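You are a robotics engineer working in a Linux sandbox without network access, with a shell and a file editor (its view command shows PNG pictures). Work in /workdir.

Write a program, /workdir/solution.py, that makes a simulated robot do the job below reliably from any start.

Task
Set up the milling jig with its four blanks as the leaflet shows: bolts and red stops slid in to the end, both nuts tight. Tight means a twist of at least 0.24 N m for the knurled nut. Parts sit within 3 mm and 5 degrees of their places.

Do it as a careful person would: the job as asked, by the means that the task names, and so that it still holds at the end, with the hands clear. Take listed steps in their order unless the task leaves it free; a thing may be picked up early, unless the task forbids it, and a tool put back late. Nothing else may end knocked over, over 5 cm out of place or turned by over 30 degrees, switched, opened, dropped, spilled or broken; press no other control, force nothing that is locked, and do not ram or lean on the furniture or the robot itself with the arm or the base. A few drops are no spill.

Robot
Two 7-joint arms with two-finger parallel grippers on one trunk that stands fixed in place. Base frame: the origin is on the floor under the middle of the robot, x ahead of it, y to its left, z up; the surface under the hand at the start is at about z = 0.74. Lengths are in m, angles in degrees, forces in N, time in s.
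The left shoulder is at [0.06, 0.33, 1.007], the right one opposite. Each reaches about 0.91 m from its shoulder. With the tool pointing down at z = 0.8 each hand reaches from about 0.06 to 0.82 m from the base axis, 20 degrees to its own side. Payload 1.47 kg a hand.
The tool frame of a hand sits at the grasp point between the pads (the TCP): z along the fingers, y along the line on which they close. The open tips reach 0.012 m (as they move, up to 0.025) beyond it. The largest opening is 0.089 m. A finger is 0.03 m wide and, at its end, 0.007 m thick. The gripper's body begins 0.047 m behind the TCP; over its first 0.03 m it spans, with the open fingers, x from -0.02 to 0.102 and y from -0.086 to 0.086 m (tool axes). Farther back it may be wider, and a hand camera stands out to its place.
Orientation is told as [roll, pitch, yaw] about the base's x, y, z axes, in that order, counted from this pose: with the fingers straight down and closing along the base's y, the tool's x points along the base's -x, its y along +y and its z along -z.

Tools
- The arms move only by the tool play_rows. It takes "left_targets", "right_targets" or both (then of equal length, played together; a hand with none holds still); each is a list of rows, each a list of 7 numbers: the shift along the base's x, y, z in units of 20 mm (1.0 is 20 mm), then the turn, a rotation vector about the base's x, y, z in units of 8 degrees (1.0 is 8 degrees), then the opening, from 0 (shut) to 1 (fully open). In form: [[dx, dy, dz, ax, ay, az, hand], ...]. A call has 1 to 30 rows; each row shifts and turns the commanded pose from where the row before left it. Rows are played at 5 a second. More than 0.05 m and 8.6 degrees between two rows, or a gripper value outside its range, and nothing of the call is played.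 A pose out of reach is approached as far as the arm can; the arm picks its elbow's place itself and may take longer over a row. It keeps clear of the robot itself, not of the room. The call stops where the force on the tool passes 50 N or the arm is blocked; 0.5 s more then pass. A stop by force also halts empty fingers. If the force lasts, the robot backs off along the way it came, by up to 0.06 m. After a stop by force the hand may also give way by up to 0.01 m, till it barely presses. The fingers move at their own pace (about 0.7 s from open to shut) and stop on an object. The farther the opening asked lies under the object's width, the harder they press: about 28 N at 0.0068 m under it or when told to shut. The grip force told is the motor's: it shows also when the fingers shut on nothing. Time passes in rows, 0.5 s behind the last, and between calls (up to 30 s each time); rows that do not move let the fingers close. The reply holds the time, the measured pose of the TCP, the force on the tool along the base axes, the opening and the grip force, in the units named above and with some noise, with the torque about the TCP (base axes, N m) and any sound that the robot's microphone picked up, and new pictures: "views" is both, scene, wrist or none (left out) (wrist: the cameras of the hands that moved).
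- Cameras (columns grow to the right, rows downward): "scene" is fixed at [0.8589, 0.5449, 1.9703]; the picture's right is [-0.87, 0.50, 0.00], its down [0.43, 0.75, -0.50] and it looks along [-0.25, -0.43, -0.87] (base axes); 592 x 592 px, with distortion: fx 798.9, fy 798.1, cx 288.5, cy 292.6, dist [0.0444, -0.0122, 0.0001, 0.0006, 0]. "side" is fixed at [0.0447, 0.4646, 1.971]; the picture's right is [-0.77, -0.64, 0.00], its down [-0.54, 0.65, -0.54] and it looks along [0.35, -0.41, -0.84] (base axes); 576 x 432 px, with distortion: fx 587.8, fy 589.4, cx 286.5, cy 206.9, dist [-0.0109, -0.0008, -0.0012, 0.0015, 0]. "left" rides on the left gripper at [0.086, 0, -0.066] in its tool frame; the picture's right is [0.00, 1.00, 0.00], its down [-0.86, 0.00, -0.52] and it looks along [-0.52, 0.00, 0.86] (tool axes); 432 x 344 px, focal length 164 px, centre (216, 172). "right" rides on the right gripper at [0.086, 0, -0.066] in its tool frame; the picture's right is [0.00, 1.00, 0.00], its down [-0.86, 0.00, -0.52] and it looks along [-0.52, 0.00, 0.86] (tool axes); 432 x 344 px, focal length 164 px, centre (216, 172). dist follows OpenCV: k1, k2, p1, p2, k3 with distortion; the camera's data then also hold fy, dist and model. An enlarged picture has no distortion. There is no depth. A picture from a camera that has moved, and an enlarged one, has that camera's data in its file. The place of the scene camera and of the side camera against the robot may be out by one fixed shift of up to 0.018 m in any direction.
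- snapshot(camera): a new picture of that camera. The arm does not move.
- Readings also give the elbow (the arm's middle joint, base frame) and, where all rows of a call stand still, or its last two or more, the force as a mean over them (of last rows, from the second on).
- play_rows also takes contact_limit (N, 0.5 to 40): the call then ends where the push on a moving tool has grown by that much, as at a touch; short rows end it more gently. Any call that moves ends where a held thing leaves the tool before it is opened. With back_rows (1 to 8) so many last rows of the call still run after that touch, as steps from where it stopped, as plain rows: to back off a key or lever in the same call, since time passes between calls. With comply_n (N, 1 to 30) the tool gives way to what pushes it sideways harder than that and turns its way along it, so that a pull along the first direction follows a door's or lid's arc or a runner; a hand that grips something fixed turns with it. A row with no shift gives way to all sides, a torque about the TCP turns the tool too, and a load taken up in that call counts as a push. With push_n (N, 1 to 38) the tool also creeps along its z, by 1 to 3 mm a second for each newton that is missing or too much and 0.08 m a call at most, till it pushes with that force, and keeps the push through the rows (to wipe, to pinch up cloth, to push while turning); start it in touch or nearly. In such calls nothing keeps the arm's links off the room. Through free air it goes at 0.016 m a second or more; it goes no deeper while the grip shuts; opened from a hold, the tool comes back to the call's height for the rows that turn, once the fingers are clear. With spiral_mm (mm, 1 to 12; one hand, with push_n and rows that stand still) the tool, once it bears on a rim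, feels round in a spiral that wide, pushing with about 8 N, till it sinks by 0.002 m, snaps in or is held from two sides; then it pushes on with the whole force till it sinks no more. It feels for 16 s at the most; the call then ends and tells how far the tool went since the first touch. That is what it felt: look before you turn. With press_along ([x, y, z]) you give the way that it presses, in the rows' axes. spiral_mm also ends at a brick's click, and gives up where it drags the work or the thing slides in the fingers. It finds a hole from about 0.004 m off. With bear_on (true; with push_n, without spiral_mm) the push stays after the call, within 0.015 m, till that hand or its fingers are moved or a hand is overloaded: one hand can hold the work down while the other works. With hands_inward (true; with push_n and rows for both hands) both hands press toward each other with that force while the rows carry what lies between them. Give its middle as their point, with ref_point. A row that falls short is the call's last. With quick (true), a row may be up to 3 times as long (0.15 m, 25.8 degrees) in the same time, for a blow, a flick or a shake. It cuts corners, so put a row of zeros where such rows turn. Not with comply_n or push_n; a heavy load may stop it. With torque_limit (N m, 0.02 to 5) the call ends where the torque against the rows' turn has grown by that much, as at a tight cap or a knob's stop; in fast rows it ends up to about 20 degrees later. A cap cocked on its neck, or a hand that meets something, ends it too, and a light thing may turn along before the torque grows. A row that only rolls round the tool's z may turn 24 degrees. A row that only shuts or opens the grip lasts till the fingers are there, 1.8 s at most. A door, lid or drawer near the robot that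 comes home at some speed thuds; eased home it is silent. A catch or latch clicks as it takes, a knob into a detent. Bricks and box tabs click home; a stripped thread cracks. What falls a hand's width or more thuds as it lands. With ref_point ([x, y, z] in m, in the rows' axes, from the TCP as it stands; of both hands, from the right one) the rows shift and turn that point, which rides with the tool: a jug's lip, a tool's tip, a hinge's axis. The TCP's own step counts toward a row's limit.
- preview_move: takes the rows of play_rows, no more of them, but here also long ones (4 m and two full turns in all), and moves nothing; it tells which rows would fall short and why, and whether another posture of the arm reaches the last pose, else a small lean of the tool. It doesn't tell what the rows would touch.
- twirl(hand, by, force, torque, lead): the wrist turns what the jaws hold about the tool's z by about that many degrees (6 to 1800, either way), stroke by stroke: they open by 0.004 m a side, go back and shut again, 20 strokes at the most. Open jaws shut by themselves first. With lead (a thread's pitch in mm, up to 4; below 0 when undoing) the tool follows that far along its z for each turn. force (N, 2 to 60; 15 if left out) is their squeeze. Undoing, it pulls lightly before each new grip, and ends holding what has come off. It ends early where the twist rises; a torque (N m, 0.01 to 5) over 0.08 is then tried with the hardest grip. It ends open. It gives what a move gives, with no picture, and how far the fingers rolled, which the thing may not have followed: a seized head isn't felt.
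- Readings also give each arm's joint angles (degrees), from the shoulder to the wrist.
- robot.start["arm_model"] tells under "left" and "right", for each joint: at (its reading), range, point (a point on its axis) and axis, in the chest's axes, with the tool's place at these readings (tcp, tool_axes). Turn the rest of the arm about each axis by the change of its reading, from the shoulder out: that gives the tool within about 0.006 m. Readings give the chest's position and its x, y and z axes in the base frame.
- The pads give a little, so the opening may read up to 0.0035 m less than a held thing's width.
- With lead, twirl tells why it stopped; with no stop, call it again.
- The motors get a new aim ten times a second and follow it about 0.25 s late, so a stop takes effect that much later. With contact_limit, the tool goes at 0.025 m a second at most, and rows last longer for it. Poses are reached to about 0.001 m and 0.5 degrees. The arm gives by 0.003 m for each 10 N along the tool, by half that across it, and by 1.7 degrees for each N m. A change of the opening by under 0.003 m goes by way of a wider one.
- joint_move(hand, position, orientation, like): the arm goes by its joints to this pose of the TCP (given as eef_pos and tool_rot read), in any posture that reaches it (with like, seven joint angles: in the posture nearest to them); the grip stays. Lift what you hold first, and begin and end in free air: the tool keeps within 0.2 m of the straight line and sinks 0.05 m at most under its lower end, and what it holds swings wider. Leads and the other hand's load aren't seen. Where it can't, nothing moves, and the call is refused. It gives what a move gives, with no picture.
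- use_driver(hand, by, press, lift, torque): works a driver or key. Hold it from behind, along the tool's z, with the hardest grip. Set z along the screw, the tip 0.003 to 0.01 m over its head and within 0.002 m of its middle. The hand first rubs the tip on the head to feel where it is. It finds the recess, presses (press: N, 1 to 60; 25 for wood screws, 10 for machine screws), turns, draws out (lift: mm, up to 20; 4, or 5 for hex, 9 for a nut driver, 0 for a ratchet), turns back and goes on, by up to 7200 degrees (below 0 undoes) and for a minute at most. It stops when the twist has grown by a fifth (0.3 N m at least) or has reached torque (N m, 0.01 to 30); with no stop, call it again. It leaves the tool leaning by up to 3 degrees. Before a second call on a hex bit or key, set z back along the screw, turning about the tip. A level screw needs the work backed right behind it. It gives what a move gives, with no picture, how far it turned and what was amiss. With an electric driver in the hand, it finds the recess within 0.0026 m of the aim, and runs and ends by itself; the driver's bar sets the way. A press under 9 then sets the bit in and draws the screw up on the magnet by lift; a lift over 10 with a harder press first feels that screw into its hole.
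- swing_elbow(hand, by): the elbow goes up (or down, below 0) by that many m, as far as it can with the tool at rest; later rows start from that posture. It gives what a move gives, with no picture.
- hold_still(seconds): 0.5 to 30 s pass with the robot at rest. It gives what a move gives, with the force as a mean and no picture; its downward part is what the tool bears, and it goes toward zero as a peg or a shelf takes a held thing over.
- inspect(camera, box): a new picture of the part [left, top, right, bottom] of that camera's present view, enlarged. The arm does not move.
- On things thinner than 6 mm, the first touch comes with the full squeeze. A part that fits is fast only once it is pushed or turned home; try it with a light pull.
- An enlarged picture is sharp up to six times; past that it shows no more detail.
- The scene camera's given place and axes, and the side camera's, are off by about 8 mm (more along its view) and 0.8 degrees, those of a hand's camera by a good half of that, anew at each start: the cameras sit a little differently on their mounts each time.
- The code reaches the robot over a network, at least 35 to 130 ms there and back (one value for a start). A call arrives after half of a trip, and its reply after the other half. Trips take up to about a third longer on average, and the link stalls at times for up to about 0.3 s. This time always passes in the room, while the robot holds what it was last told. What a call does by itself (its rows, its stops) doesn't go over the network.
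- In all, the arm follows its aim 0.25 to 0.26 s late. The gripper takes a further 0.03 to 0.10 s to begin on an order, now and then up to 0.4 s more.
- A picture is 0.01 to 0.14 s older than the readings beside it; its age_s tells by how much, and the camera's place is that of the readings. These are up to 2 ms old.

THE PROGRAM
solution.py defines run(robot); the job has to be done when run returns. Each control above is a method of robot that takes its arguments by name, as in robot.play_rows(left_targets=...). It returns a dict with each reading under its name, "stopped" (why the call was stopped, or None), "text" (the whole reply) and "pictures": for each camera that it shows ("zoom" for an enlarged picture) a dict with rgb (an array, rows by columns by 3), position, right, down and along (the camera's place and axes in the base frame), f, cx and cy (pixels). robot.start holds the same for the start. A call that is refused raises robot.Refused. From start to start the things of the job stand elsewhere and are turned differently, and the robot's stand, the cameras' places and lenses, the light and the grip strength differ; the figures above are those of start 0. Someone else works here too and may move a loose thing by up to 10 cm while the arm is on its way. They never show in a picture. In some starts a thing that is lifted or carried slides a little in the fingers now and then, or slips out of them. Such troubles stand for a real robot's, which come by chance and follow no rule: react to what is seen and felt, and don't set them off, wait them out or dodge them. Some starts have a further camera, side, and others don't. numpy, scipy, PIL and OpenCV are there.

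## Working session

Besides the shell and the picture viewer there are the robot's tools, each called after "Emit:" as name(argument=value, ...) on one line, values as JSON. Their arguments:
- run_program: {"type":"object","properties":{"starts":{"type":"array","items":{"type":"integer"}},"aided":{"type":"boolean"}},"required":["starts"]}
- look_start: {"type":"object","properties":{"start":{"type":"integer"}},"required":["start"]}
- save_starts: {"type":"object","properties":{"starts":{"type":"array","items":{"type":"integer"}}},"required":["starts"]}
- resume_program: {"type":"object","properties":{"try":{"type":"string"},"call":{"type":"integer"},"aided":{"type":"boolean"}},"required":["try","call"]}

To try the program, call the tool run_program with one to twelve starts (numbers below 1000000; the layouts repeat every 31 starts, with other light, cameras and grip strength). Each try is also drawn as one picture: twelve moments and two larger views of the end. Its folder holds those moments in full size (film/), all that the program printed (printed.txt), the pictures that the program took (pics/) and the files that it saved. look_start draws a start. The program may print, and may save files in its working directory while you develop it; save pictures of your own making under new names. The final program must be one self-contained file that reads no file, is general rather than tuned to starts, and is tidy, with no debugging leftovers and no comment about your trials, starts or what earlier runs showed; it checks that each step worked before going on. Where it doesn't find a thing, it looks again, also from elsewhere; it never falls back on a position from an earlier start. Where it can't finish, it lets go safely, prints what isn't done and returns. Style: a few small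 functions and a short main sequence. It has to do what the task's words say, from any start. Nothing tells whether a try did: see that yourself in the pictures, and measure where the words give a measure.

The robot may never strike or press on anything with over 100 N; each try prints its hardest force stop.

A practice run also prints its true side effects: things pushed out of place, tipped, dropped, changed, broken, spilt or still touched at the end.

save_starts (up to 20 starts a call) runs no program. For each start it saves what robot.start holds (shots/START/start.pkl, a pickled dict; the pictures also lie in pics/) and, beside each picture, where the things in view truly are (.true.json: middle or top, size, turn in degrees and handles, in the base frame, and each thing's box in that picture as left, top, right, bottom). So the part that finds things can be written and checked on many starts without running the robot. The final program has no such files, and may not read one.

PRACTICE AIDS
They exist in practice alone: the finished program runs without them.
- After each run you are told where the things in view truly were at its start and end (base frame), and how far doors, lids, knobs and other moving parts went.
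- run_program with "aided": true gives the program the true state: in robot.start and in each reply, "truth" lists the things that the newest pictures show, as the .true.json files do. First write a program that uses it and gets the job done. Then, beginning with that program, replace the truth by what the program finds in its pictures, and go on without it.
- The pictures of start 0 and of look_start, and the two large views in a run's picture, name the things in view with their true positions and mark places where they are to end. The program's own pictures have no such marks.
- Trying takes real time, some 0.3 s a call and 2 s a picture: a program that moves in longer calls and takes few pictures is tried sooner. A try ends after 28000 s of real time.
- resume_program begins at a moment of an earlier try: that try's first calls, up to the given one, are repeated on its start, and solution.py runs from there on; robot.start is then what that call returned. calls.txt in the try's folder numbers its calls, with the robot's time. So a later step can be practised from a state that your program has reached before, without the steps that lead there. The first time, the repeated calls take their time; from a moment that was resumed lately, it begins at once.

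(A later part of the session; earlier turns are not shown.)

```bash
cd /workdir && awk '$1>=1265 && $1<=2680' runs/024_start38/log.txt | grep -v "scatter\|fit \|pic \|gone\|stops so far: 1, the hardest at 50 N$" | cut -c1-6,22-215 | sed 's/stops so far: 1, the hardest at 50 N//; s/.hand.: .right., //; s/.force.: 15, .torque.: 0.35, //' | grep -v "play_rows" | head -70;  awk '$1>=1690 && $1<=1712' runs/024_start38/log.txt | grep "play_rows" | cut -c1-6,22-215
```

```text
 1280 shed [10.8443  0.7686  1.5022]
 1351  . twirl {'by': 1800, 'lead': np.float64(1.5)} [640.2 -45.4 871.1] [39.8  0.2  1.1] F [ 0.2  0.3 -0.5] M [ 0.06 -0.01  0.03] o 0.0541 j [ 39  42 -20
 1351    | fingers rolled: 1070.0 | strokes: 7
 1422  . twirl {'by': 1800, 'lead': np.float64(1.5)} [639.9 -44.5 872.1] [73.6  0.7  0.3] F [-0.8  0.1  0.7] M [ 0.01 -0.02  0.02] o 0.0545 j [ 36  42 -15
 1422    | fingers rolled: 866.0 | strokes: 7
 1487  . twirl {'by': 1800, 'lead': np.float64(1.5)} [639.4 -44.7 875.9] [119.3  -0.9   0.1] F [-0.4  0.  -0.1] M [ 0.   -0.02  0.01] o 0.0527 j [31 40 -6
 1487    | fingers rolled: 556.0 | strokes: 7
 1552  . twirl {'by': 1800, 'lead': np.float64(1.5)} [639.4 -44.5 874.6] [-66.    0.2   0.1] F [-0.4 -0.2  0. ] M [-0.01 -0.03 -0.01] o 0.0541 j [ 10  42 
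 1552    | fingers rolled: 535.0 | strokes: 7
 1612  . twirl {'by': 1800, 'lead': np.float64(1.5)} [638.2 -44.9 876.6] [ 0.  -0.7 -0.4] F [-0.3  0.3  0. ] M [ 0.03 -0.02  0.04] o 0.0531 j [  67   84 -
 1612    | fingers rolled: 500.0 | strokes: 7
 1675  . twirl {'by': 1800, 'lead': np.float64(1.5)} [639.4 -45.1 876.5] [ 0.  -0.3  0.1] F [-0.1  0.5  0.2] M [ 0.03  0.01 -0.01] o 0.054 j [ 67  75 -90 
 1675    | fingers rolled: 160.0 | strokes: 7
 1702  . twirl {'by': 1800, 'lead': np.float64(1.5)} [639.3 -45.1 876.6] [-0.2 -0.4  0.1] F [ 0.5 -0.3 -1. ] M [ 0.   -0.02 -0.03] o 0.0354 j [ 67  76 -90
 1702    | fingers rolled: 2.0 | strokes: 5 | stopped: the arm has no room for the strokes
 1702 LE a nut doesn't get tight
 1703    | right hand out of reach, approached as far as the arm can: row 1 (row 1: joint 7 at its end (1 is at the shoulder); short by 0.037 m and 0.0 degrees)
 1703 ng []
 1704    | right hand out of reach, approached as far as the arm can: row 1 (row 1: joint 7 at its end (1 is at the shoulder); short by 0.016 m and 0.0 degrees)
 1707  . joint_move {'hand': 'right'} [582.1 -85.6 831.3] [ 84.9 -17.4  24.8] F [ 0.7 -0.5  0.5] M [0.03 0.   0.02] o 0.044 j [ 42  51 -41  76  51  91  86] stopped (right hand): the force on the tool 
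 1707    |  | stopped (right hand): the force on the tool passed its limit at 50 N (the readings are from after the stop); the commanded pose is now the measured on
 1724 shed [ 9.8476 -0.5338  1.3997]
 1807  . twirl {'by': 1800, 'lead': np.float64(1.5)} [640.1 -45.  877.5] [-161.3   -0.1   -0.1] F [-0.1  1.2  0.4] M [-0.02  0.   -0.03] o 0.0537 j [27 40
 1807    |  | fingers rolled: 612.0 | strokes: 10
 1879  . twirl {'by': 1800, 'lead': np.float64(1.5)} [640.  -46.6 877. ] [38.9  0.1  0.3] F [-0.3 -0.4 -0.5] M [-0.02  0.   -0.01] o 0.0531 j [ 42  42 -23
 1879    |  | fingers rolled: 880.0 | strokes: 9
 1948  . twirl {'by': 1800, 'lead': np.float64(1.5)} [639.5 -44.9 879.2] [40.4  0.1  0.1] F [-0.4  0.  -0.6] M [-0.04 -0.02  0.01] o 0.0536 j [ 41  42 -21
 1948    |  | fingers rolled: 900.0 | strokes: 6
 2012  . twirl {'by': 1800, 'lead': np.float64(1.5)} [639.6 -44.6 878.1] [42.  -0.7 -0.4] F [ 0.  -0.4 -0.2] M [ 0.02  0.01 -0.02] o 0.0536 j [ 41  41 -20
 2012    |  | fingers rolled: 540.0 | strokes: 7
 2080  . twirl {'by': 1800, 'lead': np.float64(1.5)} [639.6 -44.8 876.5] [42.3 -0.4 -0.1] F [ 0.1  0.1 -0.3] M [0.03 0.01 0.01] o 0.0536 j [ 40  42 -20  7
 2080    |  | fingers rolled: 720.0 | strokes: 7
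 2140  . twirl {'by': 1800, 'lead': np.float64(1.5)} [639.6 -44.  876.1] [-80.8  -0.   -0.3] F [ 0.8  0.6 -0.5] M [0.01 0.01 0.02] o 0.0524 j [ 12  42  21
 2140    |  | fingers rolled: 300.0 | strokes: 7
 2208  . twirl {'by': 1800, 'lead': np.float64(1.5)} [639.7 -44.7 878. ] [-111.     0.4   -0.3] F [-0.4  0.1 -0.3] M [-0.01  0.01  0.02] o 0.0524 j [ 16  
 2208    |  | fingers rolled: 540.0 | strokes: 9
 2208 LE a nut doesn't get tight
 2209 ng []
 2221 shed [ 9.245   1.8652 -0.101 ]
 2271  . twirl {'by': 1800, 'lead': np.float64(1.5)} [639.7 -44.8 875.1] [91.2  0.2 -0.1] F [0.4 0.2 0. ] M [-0.02  0.05  0.03] o 0.0541 j [ 35  41 -12  7
 2271    |  | fingers rolled: 317.0 | strokes: 5
 2339  . twirl {'by': 1800, 'lead': np.float64(1.5)} [638.7 -45.2 875.1] [-171.3   -0.3    0.2] F [-0.7 -0.2  0.1] M [ 0.01 -0.03  0.01] o 0.0537 j [24 40
 2339    |  | fingers rolled: 502.0 | strokes: 8
 2407  . twirl {'by': 1800, 'lead': np.float64(1.5)} [639.4 -45.2 877.3] [5.5 0.3 0.5] F [ 0.  -0.2  0.2] M [0.02 0.01 0.02] o 0.0523 j [ 64  62 -69  71  
 2407    |  | fingers rolled: 690.0 | strokes: 8
 2468  . twirl {'by': 1800, 'lead': np.float64(1.5)} [638.7 -46.  877.3] [23.1  0.2 -0.1] F [-0.7  0.2  0.7] M [0.03 0.01 0.02] o 0.0537 j [ 49  45 -34  7
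 2468    |  | fingers rolled: 521.0 | strokes: 7
 2531  . twirl {'by': 1800, 'lead': np.float64(1.5)} [639.2 -45.2 877.8] [31.9 -0.  -0.1] F [ 0.2 -0.2 -0.6] M [-0.04  0.01 -0.03] o 0.0548 j [ 44  43 -26
 2531    |  | fingers rolled: 591.0 | strokes: 6
 2609  . twirl {'by': 1800, 'lead': np.float64(1.5)} [639.3 -45.3 875.4] [119.3   0.6   0.2] F [-0.1  0.6  0.4] M [-0.02  0.06  0.06] o 0.0527 j [32 40 -8
 2609    |  | fingers rolled: 625.0 | strokes: 8
 2676  . twirl {'by': 1800, 'lead': np.float64(1.5)} [639.4 -44.8 877.5] [-92.9   0.   -0.2] F [0.6 0.  0.3] M [-0.01  0.01  0.  ] o 0.0541 j [ 14  42  19
 2676    |  | fingers rolled: 569.0 | strokes: 7
 1703  . play_rows {'right_targets': 3} [639.4 -45.1 876.6] [-0.2 -0.4  0.1] F [ 0.  -0.7  0. ] M [-0.01  0.   -0.02] o 0.0354 j [ 67  76 -90  71  77  95 176] 
 1704  . play_rows {'right_targets': 6} [639.3 -45.1 876.6] [-0.2 -0.4  0.1] F [-0.3 -0.7 -0.1] M [-0.01 -0.01  0.01] o 0.0354 j [ 67  76 -90  71  77  95 176] 
```

```bash
cd /workdir && grep -A1 " twirl" runs/024_start38/log.txt | grep -v "^--" | sed -E "s/\{'hand': '(.)[a-z]*', 'by': ([0-9-]*).*\} /\1 \2 /; s/stops so far: 1, the hardest at 50 N//; s/F \[[^]]*\] M \[[^]]*\] //" | cut -c1-6,22-200 | paste - - | tr -s ' ' | cut -c1-190; for r in runs/024_start{32,35,36,37,39,40,43,45} runs/020_start{0,2,8,11,12,13,14,15}; do python dev/brief.py ${r#runs/} | grep -o "tw400.*" | sed -E 's/pus [-0-9.,]*//g; s/\|m.*//' | tr '\n' '/' ; echo; done
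```

```text
 1011 . twirl l 400 [640.7 135. 883.1] [119.8 -0.5 -0.1] o 0.0543 j [ -2 35 27 86 -17 63 -32] 	 1011 | fingers rolled: 400.0 | strokes: 4
 1102 . twirl l 1800 [639.4 136.5 871.7] [ 0.6 -0. -0.2] o 0.0537 j [ -5 35 29 88 -18 61 -151] 	 1102 | fingers rolled: 1060.0 | strokes: 7
 1171 . twirl l 1800 [638.5 135. 874.2] [171.3 -0.2 -0.7] o 0.0544 j [16 32 3 88 -2 60 11] TIGHT	 1171 | fingers rolled: 774.0 | strokes: 7
 1184 . twirl l 1800 [640.2 134.9 875.8] [164.9 -0.2 -0. ] o 0.0522 j [15 32 4 88 -2 61 4] TIGHT	 1184 | fingers rolled: 1.0 | strokes: 2
 1264 . twirl r 400 [640.6 -44.9 881.8] [160.5 -0.5 0.3] o 0.0533 j [21 41 9 72 -6 68 49] 	 1264 | fingers rolled: 400.0 | strokes: 4
 1351 . twirl r 1800 [640.2 -45.4 871.1] [39.8 0.2 1.1] o 0.0541 j [ 39 42 -20 74 16 67 158] 	 1351 | fingers rolled: 1070.0 | strokes: 7
 1422 . twirl r 1800 [639.9 -44.5 872.1] [73.6 0.7 0.3] o 0.0545 j [ 36 42 -15 73 10 67 128] TIGHT	 1422 | fingers rolled: 866.0 | strokes: 7
 1487 . twirl r 1800 [639.4 -44.7 875.9] [119.3 -0.9 0.1] o 0.0527 j [31 40 -6 74 5 66 84] 	 1487 | fingers rolled: 556.0 | strokes: 7
 1552 . twirl r 1800 [639.4 -44.5 874.6] [-66. 0.2 0.1] o 0.0541 j [ 10 42 24 74 -17 67 -78] TIGHT	 1552 | fingers rolled: 535.0 | strokes: 7
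 1612 . twirl r 1800 [638.2 -44.9 876.6] [ 0. -0.7 -0.4] o 0.0531 j [ 67 84 -101 71 88 102 176] 	 1612 | fingers rolled: 500.0 | strokes: 7
 1675 . twirl r 1800 [639.4 -45.1 876.5] [ 0. -0.3 0.1] o 0.054 j [ 67 75 -90 70 76 94 176] 	 1675 | fingers rolled: 160.0 | strokes: 7
 1702 . twirl r 1800 [639.3 -45.1 876.6] [-0.2 -0.4 0.1] o 0.0354 j [ 67 76 -90 71 77 94 176] the arm has no room for the strokes	 1702 | fingers rolled: 2.0 | strokes: 5 | stopped: the arm 
 1807 . twirl r 1800 [640.1 -45. 877.5] [-161.3 -0.1 -0.1] o 0.0537 j [27 40 0 74 0 66 8] 	 1807 | | fingers rolled: 612.0 | strokes: 10
 1879 . twirl r 1800 [640. -46.6 877. ] [38.9 0.1 0.3] o 0.0531 j [ 42 42 -23 74 17 67 159] 	 1879 | | fingers rolled: 880.0 | strokes: 9
 1948 . twirl r 1800 [639.5 -44.9 879.2] [40.4 0.1 0.1] o 0.0536 j [ 41 42 -21 74 15 67 158] 	 1948 | | fingers rolled: 900.0 | strokes: 6
 2012 . twirl r 1800 [639.6 -44.6 878.1] [42. -0.7 -0.4] o 0.0536 j [ 41 41 -20 75 15 66 157] 	 2012 | | fingers rolled: 540.0 | strokes: 7
 2080 . twirl r 1800 [639.6 -44.8 876.5] [42.3 -0.4 -0.1] o 0.0536 j [ 40 42 -20 75 15 66 157] 	 2080 | | fingers rolled: 720.0 | strokes: 7
 2140 . twirl r 1800 [639.6 -44. 876.1] [-80.8 -0. -0.3] o 0.0524 j [ 12 42 21 74 -15 67 -64] 	 2140 | | fingers rolled: 300.0 | strokes: 7
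 2208 . twirl r 1800 [639.7 -44.7 878. ] [-111. 0.4 -0.3] o 0.0524 j [ 16 41 16 74 -11 66 -37] 	 2208 | | fingers rolled: 540.0 | strokes: 9
 2271 . twirl r 1800 [639.7 -44.8 875.1] [91.2 0.2 -0.1] o 0.0541 j [ 35 41 -12 75 8 66 111] TIGHT	 2271 | | fingers rolled: 317.0 | strokes: 5
 2339 . twirl r 1800 [638.7 -45.2 875.1] [-171.3 -0.3 0.2] o 0.0537 j [24 40 5 74 -3 66 20] 	 2339 | | fingers rolled: 502.0 | strokes: 8
 2407 . twirl r 1800 [639.4 -45.2 877.3] [5.5 0.3 0.5] o 0.0523 j [ 64 62 -69 71 56 82 175] 	 2407 | | fingers rolled: 690.0 | strokes: 8
 2468 . twirl r 1800 [638.7 -46. 877.3] [23.1 0.2 -0.1] o 0.0537 j [ 49 45 -34 74 25 69 170] 	 2468 | | fingers rolled: 521.0 | strokes: 7
 2531 . twirl r 1800 [639.2 -45.2 877.8] [31.9 -0. -0.1] o 0.0548 j [ 44 43 -26 74 19 68 165] 	 2531 | | fingers rolled: 591.0 | strokes: 6
 2609 . twirl r 1800 [639.3 -45.3 875.4] [119.3 0.6 0.2] o 0.0527 j [32 40 -8 74 5 66 85] TIGHT	 2609 | | fingers rolled: 625.0 | strokes: 8
 2676 . twirl r 1800 [639.4 -44.8 877.5] [-92.9 0. -0.2] o 0.0541 j [ 14 42 19 74 -13 67 -54] TIGHT	 2676 | | fingers rolled: 569.0 | strokes: 7
tw400   tw1090 T tw724 T tw1  /tw400   tw1080 T tw724 T tw2  /
tw400   tw1060 T tw748 T tw1  /tw400   tw1070 T tw748 T tw1  /
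tw400   tw1060 T tw724 T tw1  /tw400   tw1060 T tw748 T tw1  /
tw400   tw1070 T tw738 T tw1  /tw400   tw1060 T tw749 T tw1  /
tw400   tw1090 T tw723 T tw1  /tw400   tw1070 T tw748 T tw1  /
tw400   tw1090 it turns too hard, or the strokes slip, at about 0.33 N m tw680 T tw1 T tw1  /tw400   tw1070 T tw748 T tw1  /
tw400   tw1090 T tw743 T tw1  /tw400   tw1060 T tw748 T tw1  /
tw400   tw1060 T tw748 T tw1  /tw400   tw1060 T tw724 T tw1  /
tw400   tw1070 T tw723 T tw1  /tw400   tw1060 T tw723 T tw1  /
tw400   tw1090 it turns too hard, or the strokes slip, at about 0.32 N m tw680 T tw1 T tw1  /tw400   tw1060 T tw774 T tw1  /
tw400   tw1090 T tw724 T tw1  /tw400   tw1080 T tw724 T tw1  /
tw400   tw1070 T tw724 T tw2  /tw400   tw1060 T tw748 T tw1  /
tw400   tw1090 T tw728 T tw1  /tw400   tw1060 T tw738 T tw1  /
tw400   tw1070 T tw748 T tw1  /tw400   tw1060 T tw724 T tw1  /
tw400   tw1080 T tw728 T tw1  /tw400   tw1060 T tw748 T tw2  /
tw400   tw1060 T tw754 T tw1  /tw400   tw1080 T tw723 T tw1  /
```

```bash
cd /workdir; wc -l src/*.py; cat build.sh
```

```text
  291 src/a_shapes.py
  260 src/b_vision.py
  204 src/c_arm.py
  102 src/d_bench.py
  303 src/e_plan.py
  347 src/f_act.py
  148 src/g_main.py
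 1655 total
#!/bin/bash
# ./build.sh [state.pkl] -> dev solution ; ./build.sh final -> clean solution
cd /workdir
if [ "$1" = final ]; then
  cat src/[a-h]_*.py | grep -v '# DBG$' > solution.py
else
  cat src/[a-h]_*.py dev/logs.py > solution.py
  [ -n "$1" ] && python -c "print('RESUME =',repr(open('$1','rb').read()))" >> solution.py
  [ -n "$2" ] && echo "LIMIT = $2" >> solution.py
fi
python -c "import ast;ast.parse(open('solution.py').read())"; wc solution.py
```

```bash
cd /workdir; cat src/a_shapes.py src/c_arm.py
```

```text
"""Set up the milling jig: bolts, stops, pin, liners, blanks, clamps, washers and nuts.

Everything is found with the two hand cameras, by fitting the edges of known shapes.
Poses are 4 x 4 matrices, lengths are in m and angles in degrees.
"""
from copy import copy
from dataclasses import dataclass, replace
from functools import cache, cached_property
from itertools import chain, islice, product

import cv2
import numpy as np
from numpy.linalg import inv, norm
from scipy.ndimage import map_coordinates, maximum_filter
from scipy.spatial import KDTree
from scipy.spatial.transform import Rotation

TABLE = 0.74
UP = np.array([0.0, 0.0, 1.0])
DOWN = np.diag([-1.0, 1.0, -1.0, 1.0])


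# ---------------------------------------------------------------- poses

def at(x=0.0, y=0.0, z=0.0, yaw=0.0, pitch=0.0, roll=0.0):
    pose = np.eye(4)
    pose[:3, :3] = Rotation.from_euler("xyz", [roll, pitch, yaw], degrees=True).as_matrix()
    pose[:3, 3] = x, y, z
    return pose


def angles(pose):
    """Yaw, pitch and roll."""
    (a, _, _), (b, _, _), (c, d, e) = pose[:3, :3]
    return np.degrees(np.arctan2([b, -c, d], [a, np.hypot(a, b), e]))


def apply(pose, points):
    return np.asarray(points) @ pose[:3, :3].T + pose[:3, 3]


def twisted(pose, twist):
    """The pose after a small shift and turn (radians) along the base axes, about its own origin."""
    result = pose.copy()
    result[:3, :3] = Rotation.from_rotvec(twist[3:]).as_matrix() @ pose[:3, :3]
    result[:3, 3] += twist[:3]
    return result


def twist_between(a, b):
    return np.r_[(b - a)[:3, 3], Rotation.from_matrix(b[:3, :3] @ a[:3, :3].T).as_rotvec()]


def apart(a, b):
    """Distance between two poses, seen from above."""
    return norm(a[:2, 3] - b[:2, 3])


def tilt(pose):
    """Angle between a pose's z and the vertical."""
    return np.degrees(np.arccos(np.clip(pose[2, 2], -1, 1)))


def wrapped(angle):
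    return (angle + 180) % 360 - 180


def ramp(value, low, high):
    return np.clip((value - low) / (high - low), 0, 1)


# ---------------------------------------------------------------- shapes

def segment(a, b):
    """Rows of point and direction along a straight edge."""
    a, b = np.array(a, float), np.array(b, float)
    count = int(np.clip(norm(b - a) / 0.0015, 3, 60))
    points = a + np.outer((np.arange(count) + 0.5) / count, b - a)
    return np.hstack([points, np.tile((b - a) / norm(b - a), (count, 1))])


def circle(radius, z, x=0.0, y=0.0):
    """Rows of point and direction along a level circle."""
    turn = np.linspace(0, 2 * np.pi, int(np.clip(radius * 4000, 24, 72)), endpoint=False)
    c, s, zero = np.cos(turn), np.sin(turn), 0 * turn
    return np.c_[x + radius * c, y + radius * s, z + zero, -s, c, zero]


def spaced(low, high, step):
    return np.linspace(low, high, int(np.ceil((high - low) / step)) + 1)


class Box:
    def __init__(self, x, y, z):
        self.low, self.high = np.array([x, y, z], float).T

    @cached_property
    def wire(self):
        corners = list(product(*zip(self.low, self.high)))
        return np.vstack([segment(corners[i], corners[i | bit])
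                          for i in range(8) for bit in (1, 2, 4) if not i & bit])

    def edges(self, eye):
        return self.wire

    def crossing(self, points, rays, inset):
        ends = np.stack([(self.low + inset - points) / rays, (self.high - inset - points) / rays])
        return ends.min(0).max(1), ends.max(0).min(1)

    def skin(self, step):
        grid = np.array(list(product(*(spaced(a, b, step) for a, b in zip(self.low, self.high)))))
        return grid[((grid == self.low) | (grid == self.high)).any(1)]


class Cylinder:
    def __init__(self, radius, z):
        self.radius, self.z = radius, np.array(z, float)
        self.rims = [circle(radius, height) for height in z]

    def edges(self, eye):
        half = np.arccos(min(1.0, self.radius / (norm(eye[:2]) + 1e-9)))
        turns = np.arctan2(eye[1], eye[0]) + np.array([-half, half])
        sides = self.radius * np.c_[np.cos(turns), np.sin(turns)]
        return np.vstack(self.rims + [segment([*xy, self.z[0]], [*xy, self.z[1]]) for xy in sides])

    def crossing(self, points, rays, inset):
        a, b = (rays[:, :2] ** 2).sum(1), (points[:, :2] * rays[:, :2]).sum(1)
        c = (points[:, :2] ** 2).sum(1) - (self.radius - inset) ** 2
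        root = np.sqrt(np.maximum(b * b - a * c, 0))
        ends = ((self.z + [inset, -inset])[:, None] - points[:, 2]) / rays[:, 2]
        return np.maximum((-b - root) / a, ends.min(0)), np.minimum((root - b) / a, ends.max(0))

    def skin(self, step):
        rings = [(self.radius, z) for z in spaced(*self.z, step)]
        rings += product(spaced(0, self.radius, step)[:-1], self.z)
        return np.array([(r * np.cos(t), r * np.sin(t), z) for r, z in rings
                         for t in spaced(0, 2 * np.pi, step / max(r, 1e-6))])


def hidden(solids, points, eye, inset):
    """Which points the solids hide from the eye."""
    result = np.zeros(len(points), bool)
    for solid in solids:
        enter, leave = solid.crossing(points, eye - points + 1e-9, inset)
        result |= np.minimum(leave, 1) > np.maximum(enter, 0) + 1e-9
    return result


@dataclass(eq=False)
class Shape:
    name: str
    colour: str
    solids: list
    marks: list = ()        # further edges: bores and chamfers
    period: int = 0         # it looks the same after this turn about z; 0 if it is round
    count: int = 0
    level: float = 0.0      # the height at which its colour shows best from above
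    grip: tuple = ()        # x and z of the fingertips when it is held
    widths: tuple = ()      # its width there: along y, then along x
    tilts: tuple = ()       # pitch and roll of each way in which it can lie
    settles: float = 0.0    # let go with this tilt, it falls flat by itself
    spacing: float = 0.006  # of the points that stand for its skin

    def edges(self, eye):
        """The edges that can be seen from a point of the shape's own frame."""
        edges = np.vstack([solid.edges(eye) for solid in self.solids] + list(self.marks))
        return edges[~hidden(self.solids, edges[:, :3], eye, 0.0002)]

    @cached_property
    def skin(self):
        return np.vstack([solid.skin(self.spacing) for solid in self.solids])

    @cached_property
    def height(self):
        return max((solid.skin(1)[:, 2].max() for solid in self.solids), default=0)

    def resting(self, pose):
        """The shape turned like this pose, on the table, with its middle over the origin."""
        turned = at(*-pose[:3, 3]) @ pose
        x, y, _ = apply(turned, UP * self.height / 2)
        return at(-x, -y, TABLE + max(0, -apply(turned, self.skin)[:, 2].min())) @ turned

    @cached_property
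    def rests(self):
        """It upright, and then in each way in which it can lie."""
        return [Thing(self, self.resting(at(pitch=pitch, roll=roll))) for pitch, roll in ((0, 0), *self.tilts)]


@dataclass(eq=False)
class Thing:
    shape: Shape
    pose: np.ndarray

    @property
    def skin(self):
        return apply(self.pose, self.shape.skin)

    @property
    def middle(self):
        return apply(self.pose, UP * self.shape.height / 2)

    @property
    def toppled(self):
        return tilt(self.pose) > 20

    def turns(self, step):
        """The turns about the vertical that make it look different."""
        lying = 20 < tilt(self.pose) < 170
        return range(0, 360 if lying else self.shape.period or 1, step)

    def hides(self, points, eye, margin):
        back = inv(self.pose)
        return hidden(self.shape.solids, apply(back, points), apply(back, eye), -margin)

    def covers(self, other):
        return self.hides([other.middle - UP], other.middle + UP, 0.005)[0]


def both(half):
    return -half, half


BOLT = Shape("bolt", "metal",
             [Box(both(0.0137), both(0.0097), (0.0003, 0.0092)), Cylinder(0.0055, (0.009, 0.0215)),
              Cylinder(0.005, (0.0215, 0.062)), Cylinder(0.0047, (0.062, 0.099))], [circle(0.004, 0.1)],
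             period=180, count=2, level=0.009, grip=(0, 0.034), widths=(0.01,), tilts=((95.7, 0), (0, 93.2)))
STOP = Shape("stop", "red",
             [Box(both(0.0222), both(0.0097), (0.0003, 0.008)),
              Box((-0.0065, 0.0222), both(0.0054), (0.008, 0.0197)),
              Box((-0.0222, -0.0065), both(0.0054), (0.008, 0.0397))],
             period=360, count=2, level=0.02, grip=(-0.0143, 0.024), widths=(0.0114, 0.016),
             tilts=((0, 97.7), (0, -97.7), (90, 0), (-90, 0), (145.2, 0)))
PIN = Shape("pin", "yellow", [Cylinder(0.0079, (0.0008, 0.049))], [circle(0.0068, 0), circle(0.0068, 0.05)],
            count=1, level=0.04, grip=(0, 0.027), widths=(0.016,), tilts=((90, 0),))
LINER = Shape("liner", "bronze", [Cylinder(0.0219, (0.0008, 0.033))],
              [circle(0.0208, 0.034), circle(0.0185, 0.034), circle(0.01735, 0.0328), circle(0.0185, 0)],
              count=4, level=0.03, grip=(0, 0.0225), widths=(0.044,), tilts=((90, 0),))
BLANK = Shape("blank", "metal", [Cylinder(0.0169, (0.0008, 0.05)), Cylinder(0.0289, (0.0505, 0.061))],
              [circle(0.028, 0.062), circle(0.0109, 0.062), circle(0.01, 0.061)],
              count=4, level=0.06, grip=(0, 0.044), widths=(0.058,), tilts=((76.4, 0), (180, 0)))
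CLAMP = Shape("clamp", "blue", [Box(both(0.0358), both(0.0128), (0.0002, 0.0139))], [circle(0.0058, 0.014)],
              period=180, count=2, level=0.012, grip=(0, 0.003), widths=(0.026, 0.072), tilts=((0, 90),), settles=40)
WASHER = Shape("washer", "metal", [Cylinder(0.0124, (0.0004, 0.0075))],
               [circle(0.0119, 0.008), circle(0.0058, 0.008), circle(0.0058, 0)],
               count=2, level=0.008, grip=(0, 0.001), widths=(0.025,), tilts=((90, 0),), settles=45)
NUT = Shape("nut", "metal", [Cylinder(0.009, (0.0005, 0.0095)), Cylinder(0.0182, (0.0095, 0.0193))],
            [circle(0.0173, 0.02), circle(0.0061, 0.02), circle(0.0055, 0)],
            count=2, level=0.018, grip=(0, 0.007), widths=(0.036,), tilts=((44.4, 0), (90, 0), (180, 0)))
BOLT_END = Shape("bolt", "metal", [Cylinder(0.0047, (-0.016, -0.001))], [circle(0.004, 0)])
PARTS = BOLT, STOP, PIN, LINER, BLANK, CLAMP, WASHER, NUT

# The jig's frame: on the table under the middle of the row of bores, x along the slots.
APRON, PLATE, MOUTH = 0.02, 0.04, -0.06
BORES, SLOTS, PIN_HOLE = (-0.135, -0.045, 0.045, 0.135), (0.09, -0.09), -0.04


def plate_edges():
    corners = [(MOUTH, -0.185)]
    for y in sorted(SLOTS):
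        corners += [(MOUTH, y - 0.00635), (0.0142, y - 0.00635), (0.0142, y + 0.00635), (MOUTH, y + 0.00635)]
    corners += [(MOUTH, 0.185), (0.045, 0.185), (0.045, -0.185), corners[0]]
    return ([segment((*a, PLATE), (*b, PLATE)) for a, b in zip(corners, corners[1:])]
            + [circle(0.02224, PLATE, 0, y) for y in BORES] + [circle(0.0081, PLATE, PIN_HOLE)])


JIG = Shape("jig", "metal", [Box((-0.1, 0.045), both(0.186), (0, APRON)),
                             Box((MOUTH, 0.045), both(0.185), (APRON, PLATE))], level=0.035)
JIG_TOP = Shape("jig", "metal", [], plate_edges(), period=360)
LEAFLET = Shape("leaflet", "metal", [Box((0, 0.003), both(0.215), (0, 0.302))], period=360, spacing=0.014)
BIN = Shape("bin", "yellow", [Box(both(0.117), both(0.071), (0, 0.127))], period=180, level=0.06, spacing=0.012)


def tip_depth(opening):
    """How far the fingertips reach beyond the TCP; they swing on links."""
    return 0.0252 - 0.0547 + np.sqrt(0.0547 ** 2 - (opening / 2 - 0.009) ** 2)


def finger(opening):
    """Boxes around the finger on the tool's +y side."""
    y, tip = opening / 2, tip_depth(opening)
    return [Box(both(0.015), (y, y + 0.007), (tip - 0.018, tip)),
            Box(both(0.015), (y, y + 0.012), (tip - 0.04, tip - 0.018)),
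            Box(both(0.016), (y, y + 0.02), (tip - 0.056, tip - 0.04)),
            Box(both(0.012), (y, max(0.056, y + 0.042)), (-0.08, tip - 0.056))]


LENS = at(0.0865, 0, -0.0668, yaw=90) @ at(roll=-31.13)     # a hand's camera in its tool frame
PALM = Box(both(0.021), (0, 0.05), (-0.08, -0.047))
HAND = [PALM, Box(both(0.034), (0, 0.056), (-0.14, -0.077)), Box(both(0.06), (0, 0.06), (-0.32, -0.14)),
        Box((-0.06, 0), (0, 0.025), (-0.14, -0.08)),
        Box((0.066, 0.106), (0, 0.022), (-0.1, -0.046)), Box((0, 0.09), (0, 0.015), (-0.15, -0.07))]


# ---------------------------------------------------------------- arms

FULL_OPENING = 0.089
ROW_UNITS = np.array([0.02] * 3 + [np.radians(8)] * 3)


class Trouble(Exception):
    """A step went wrong; it may be tried again."""


def tool_at(x, y, z, yaw, lean=0.0):
    return at(x, y, z, yaw, lean) @ DOWN


def raised(pose, by):
    return at(z=by) @ pose


def aimed(point, yaw, lean, distance):
    """The tool pose from which the camera looks straight at a point."""
    pose = tool_at(0, 0, 0, yaw, lean)
    return at(*point - apply(pose @ LENS, [0, 0, distance])) @ pose


def eased(count):
    """Shares of a way after each of so many rows, gentle at both ends."""
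    speed = np.minimum(1, np.minimum(np.arange(count) + 0.7, np.arange(count)[::-1] + 0.6) / 1.7)
    return np.cumsum(speed) / speed.sum()


class Arm:
    def __init__(self, robot, name):
        self.robot, self.name, self.side = robot, name, 1 if name == "left" else -1
        self.reply = robot.start
        self.asked = self.opening
        self.mount, self.frame = np.eye(4), np.eye(4)       # corrections, found by calibrate
        self.bias = np.zeros(3)                             # of the camera's readings against the tool's
        self.wood = np.array([140, 115, 85], np.float32)    # the table's colour in its camera
        self.load, self.width = None, 0.0                   # the thing held, posed in the tool frame
        self.scatter, self.readings = np.zeros(6), 1        # from the pose read to the pose commanded
        self.home = tool_at(0.36, 0.56 * self.side, 1.02, 90 * self.side)

    def read(self, key):
        return np.array(self.reply[f"{self.name}_{key}"])

    @property
    def pose(self):
        return self.frame @ at(*self.read("eef_pos") + self.bias, *self.read("tool_rot")[::-1]) @ DOWN

    @property
    def aim(self):
        """The commanded pose; the tool comes to rest a little off it, differently each time."""
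        return twisted(self.pose, self.scatter)

    @property
    def opening(self):
        return float(self.read("opening"))

    @property
    def shoulder(self):
        return apply(self.frame, [0.06, 0.33 * self.side, 1.007])

    def bearing(self, pose):
        x, y = pose[:2, 3] - self.shoulder[:2]
        return np.degrees(np.arctan2(y, x))

    def winding(self, pose):
        """The hand's turn against the arm; the wrist's stops are near 0 and 360."""
        return (np.degrees(np.arctan2(-pose[0, 1], pose[1, 1])) - self.bearing(pose)) % 360

    def slack(self, pose):
        """How much farther the arm could stretch at this pose; below 0 if it doesn't get there."""
        wound, lean = abs(self.winding(pose) - 180), tilt(pose @ DOWN)
        if wound > (172 if lean < 8 else 135) or (lean > 45 and wound < 70):     # there the wrist would hang low
            return -1.0
        axis = pose[:3, 2]
        hub = pose[:3, 3] - 0.247 * axis - self.shoulder
        along = hub @ axis
        stretch = np.hypot(along, norm(hub - along * axis) - 0.076)
        return min(0.645 - stretch, stretch - 0.17)

    def way(self, start, end, wound):
        """The poses after each row of a straight move that keeps the wrist, wound so far, within its stops."""
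        first, last = (np.r_[pose[:3, 3], angles(pose @ DOWN)] for pose in (start, end))
        change = last - first
        change[3:] = wrapped(change[3:])
        if abs(change[3]) > 12 or apart(start, end) > 0.08:
            change[3] = self.winding(end) - wound + self.bearing(end) - self.bearing(start)
        count = 1
        while np.diff(eased(count), prepend=0).max() * max(norm(change[:3]) / 0.045, norm(change[3:]) / 8.3) > 1:
            count += 1
        return [at(*first + share * change) @ DOWN for share in eased(count)]

    def row(self, twist=(0,) * 6):
        step = (twist / ROW_UNITS).reshape(2, 3) @ self.frame[:3, :3]
        return step.ravel().tolist() + [min(1.0, self.asked / FULL_OPENING)]

    def rows(self, *poses, stride=1):
        rows, last, wound = [], self.aim, 180 + self.side * self.read("joint angles")[6]
        for goal in poses:
            for pose in self.way(last, goal, wound + wrapped(self.winding(last) - wound))[::-stride][::-1]:
                rows.append(self.row(twist_between(last, pose)))
                last, wound = pose, wound + wrapped(self.winding(pose) - wound)
        return rows

    def manages(self, *poses):
        """Whether the arm would get through these poses, for its joints and for the rest of the robot."""
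        try:
            reply = self.robot.preview_move(**{f"{self.name}_targets": self.rows(*poses, stride=6)})
        except self.robot.Refused as refusal:  # DBG
            log("TROUBLE", "preview refused", refusal); return False  # DBG
        except self.robot.Refused:
            return False
        log2("      preview", len(poses), reply["text"][:200])  # DBG
        return "fall short" not in reply["text"]

    def call(self, control, **options):
        """Use a control of the robot; the answer is why it was stopped, or None."""
        try:
            self.reply = getattr(self.robot, control)(**options)
        except self.robot.Refused as refusal:
            raise Trouble(f"the {self.name} arm refused: {refusal}") from None
        log_call(self, control, options)  # DBG
        self.scatter, self.readings = np.zeros(6), 1
        return self.reply["stopped"]

    def follow(self, aim, readings, rows, stopped):
        """Keep track of the commanded pose through these rows, as a running mean over the readings."""
        twists = (np.array(rows)[:, :6].reshape(-1, 2, 3) @ self.frame[:3, :3].T).reshape(-1, 6) * ROW_UNITS
        for twist in twists:
            aim = twisted(aim, twist)
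        scatter, moved = twist_between(self.pose, aim) * [1, 1, 0, 1, 1, 1], twists.any()
        if stopped:
            scatter -= twists[-1] * (scatter @ twists[-1]) / (twists[-1] @ twists[-1] + 1e-12)
        log2("        scatter", (scatter * [1e3, 1e3, 1e3, 57, 57, 57]).round(1), readings)  # DBG
        if norm(scatter[:3]) < 0.004 and norm(scatter[3:]) < 0.025:
            self.scatter, self.readings = scatter * (1 - moved / (readings + 1)), min(7, readings + moved)

    def play(self, rows, **options):
        for first in range(0, len(rows), 30):
            aim, readings, batch = self.aim, self.readings, rows[first:first + 30]
            stopped = self.call("play_rows", **{f"{self.name}_targets": batch}, **options)
            if "push_n" not in options:
                self.follow(aim, readings, batch, stopped)
            if self.load and self.opening < self.width - 0.006:
                name, self.load = self.load.shape.name, None
                raise Trouble(f"a {name} slipped out of the {self.name} hand")
            if stopped:
                return stopped

    def move(self, *poses):
        """Move through free air."""
        stopped = self.play(self.rows(*poses) + [self.row()])
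        if stopped:
            raise Trouble(f"the {self.name} arm was stopped: {stopped}")

    def feel(self, shift, force):
        """Move slowly, and more so at both ends; the answer is whether the tool touched something."""
        count = int(norm(shift) / 0.0015) + 1
        marks = [mark for mark in range(count + 1) if mark <= 9 or mark >= count - 7 or mark % 20 == 0]
        rows = [self.row(np.r_[shift * step / count, 0, 0, 0]) for step in np.diff(marks)]
        return self.play(rows, contact_limit=force) is not None

    def way_to(self, pose):
        return (pose - self.aim)[:3, 3]

    def reach(self, pose):
        for _ in range(3):
            if norm(self.way_to(pose)) < 0.004 and norm(pose - self.pose) < 0.03:
                return
            self.move(pose)
        raise Trouble(f"the {self.name} arm doesn't get to its place")

    def grip(self, opening):
        self.asked = opening
        self.play([self.row()])

    def regrip(self, shift):
        """Let the load stand by itself for a moment, grip it again and shift it."""
        self.asked = self.width + 0.005
        loose, self.asked = [self.row()] * 3, 0
        self.play(loose + [self.row(), self.row(np.r_[shift, 0, 0, 0])])

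    def straighten_elbow(self):
        """Bring the elbow back over the line from shoulder to hand, with the hand where it is."""
        joints, pose = self.read("joint angles"), self.pose
        like = [-self.side * self.bearing(pose), joints[1] * np.cos(np.radians(joints[2])), 0, joints[3], 0,
                joints[5], self.side * (self.winding(pose) - 180)]
        self.call("joint_move", hand=self.name, position=self.read("eef_pos").tolist(),
                  orientation=self.read("tool_rot").tolist(), like=[float(angle) for angle in like])

    def look(self):
        return View(self, self.robot.snapshot(camera=self.name)["pictures"][self.name], wide=True)

    def look_at(self, point, radius):
        """An enlarged picture of a ball around this point."""
        x, y, depth = apply(inv(self.pose @ LENS), point)
        size = np.array([216, 172])
        half = size * np.clip(163.5 * radius * norm([x, y, depth]) / depth ** 2 / 172, 1 / 6, 1)
        middle = np.clip(size + 163.5 * np.array([x, y]) / depth, half, 2 * size - half)
        box = [int(round(value)) for value in (*middle - half, *middle + half)]
        return View(self, self.robot.inspect(camera=self.name, box=box)["pictures"]["zoom"], wide=False)
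```

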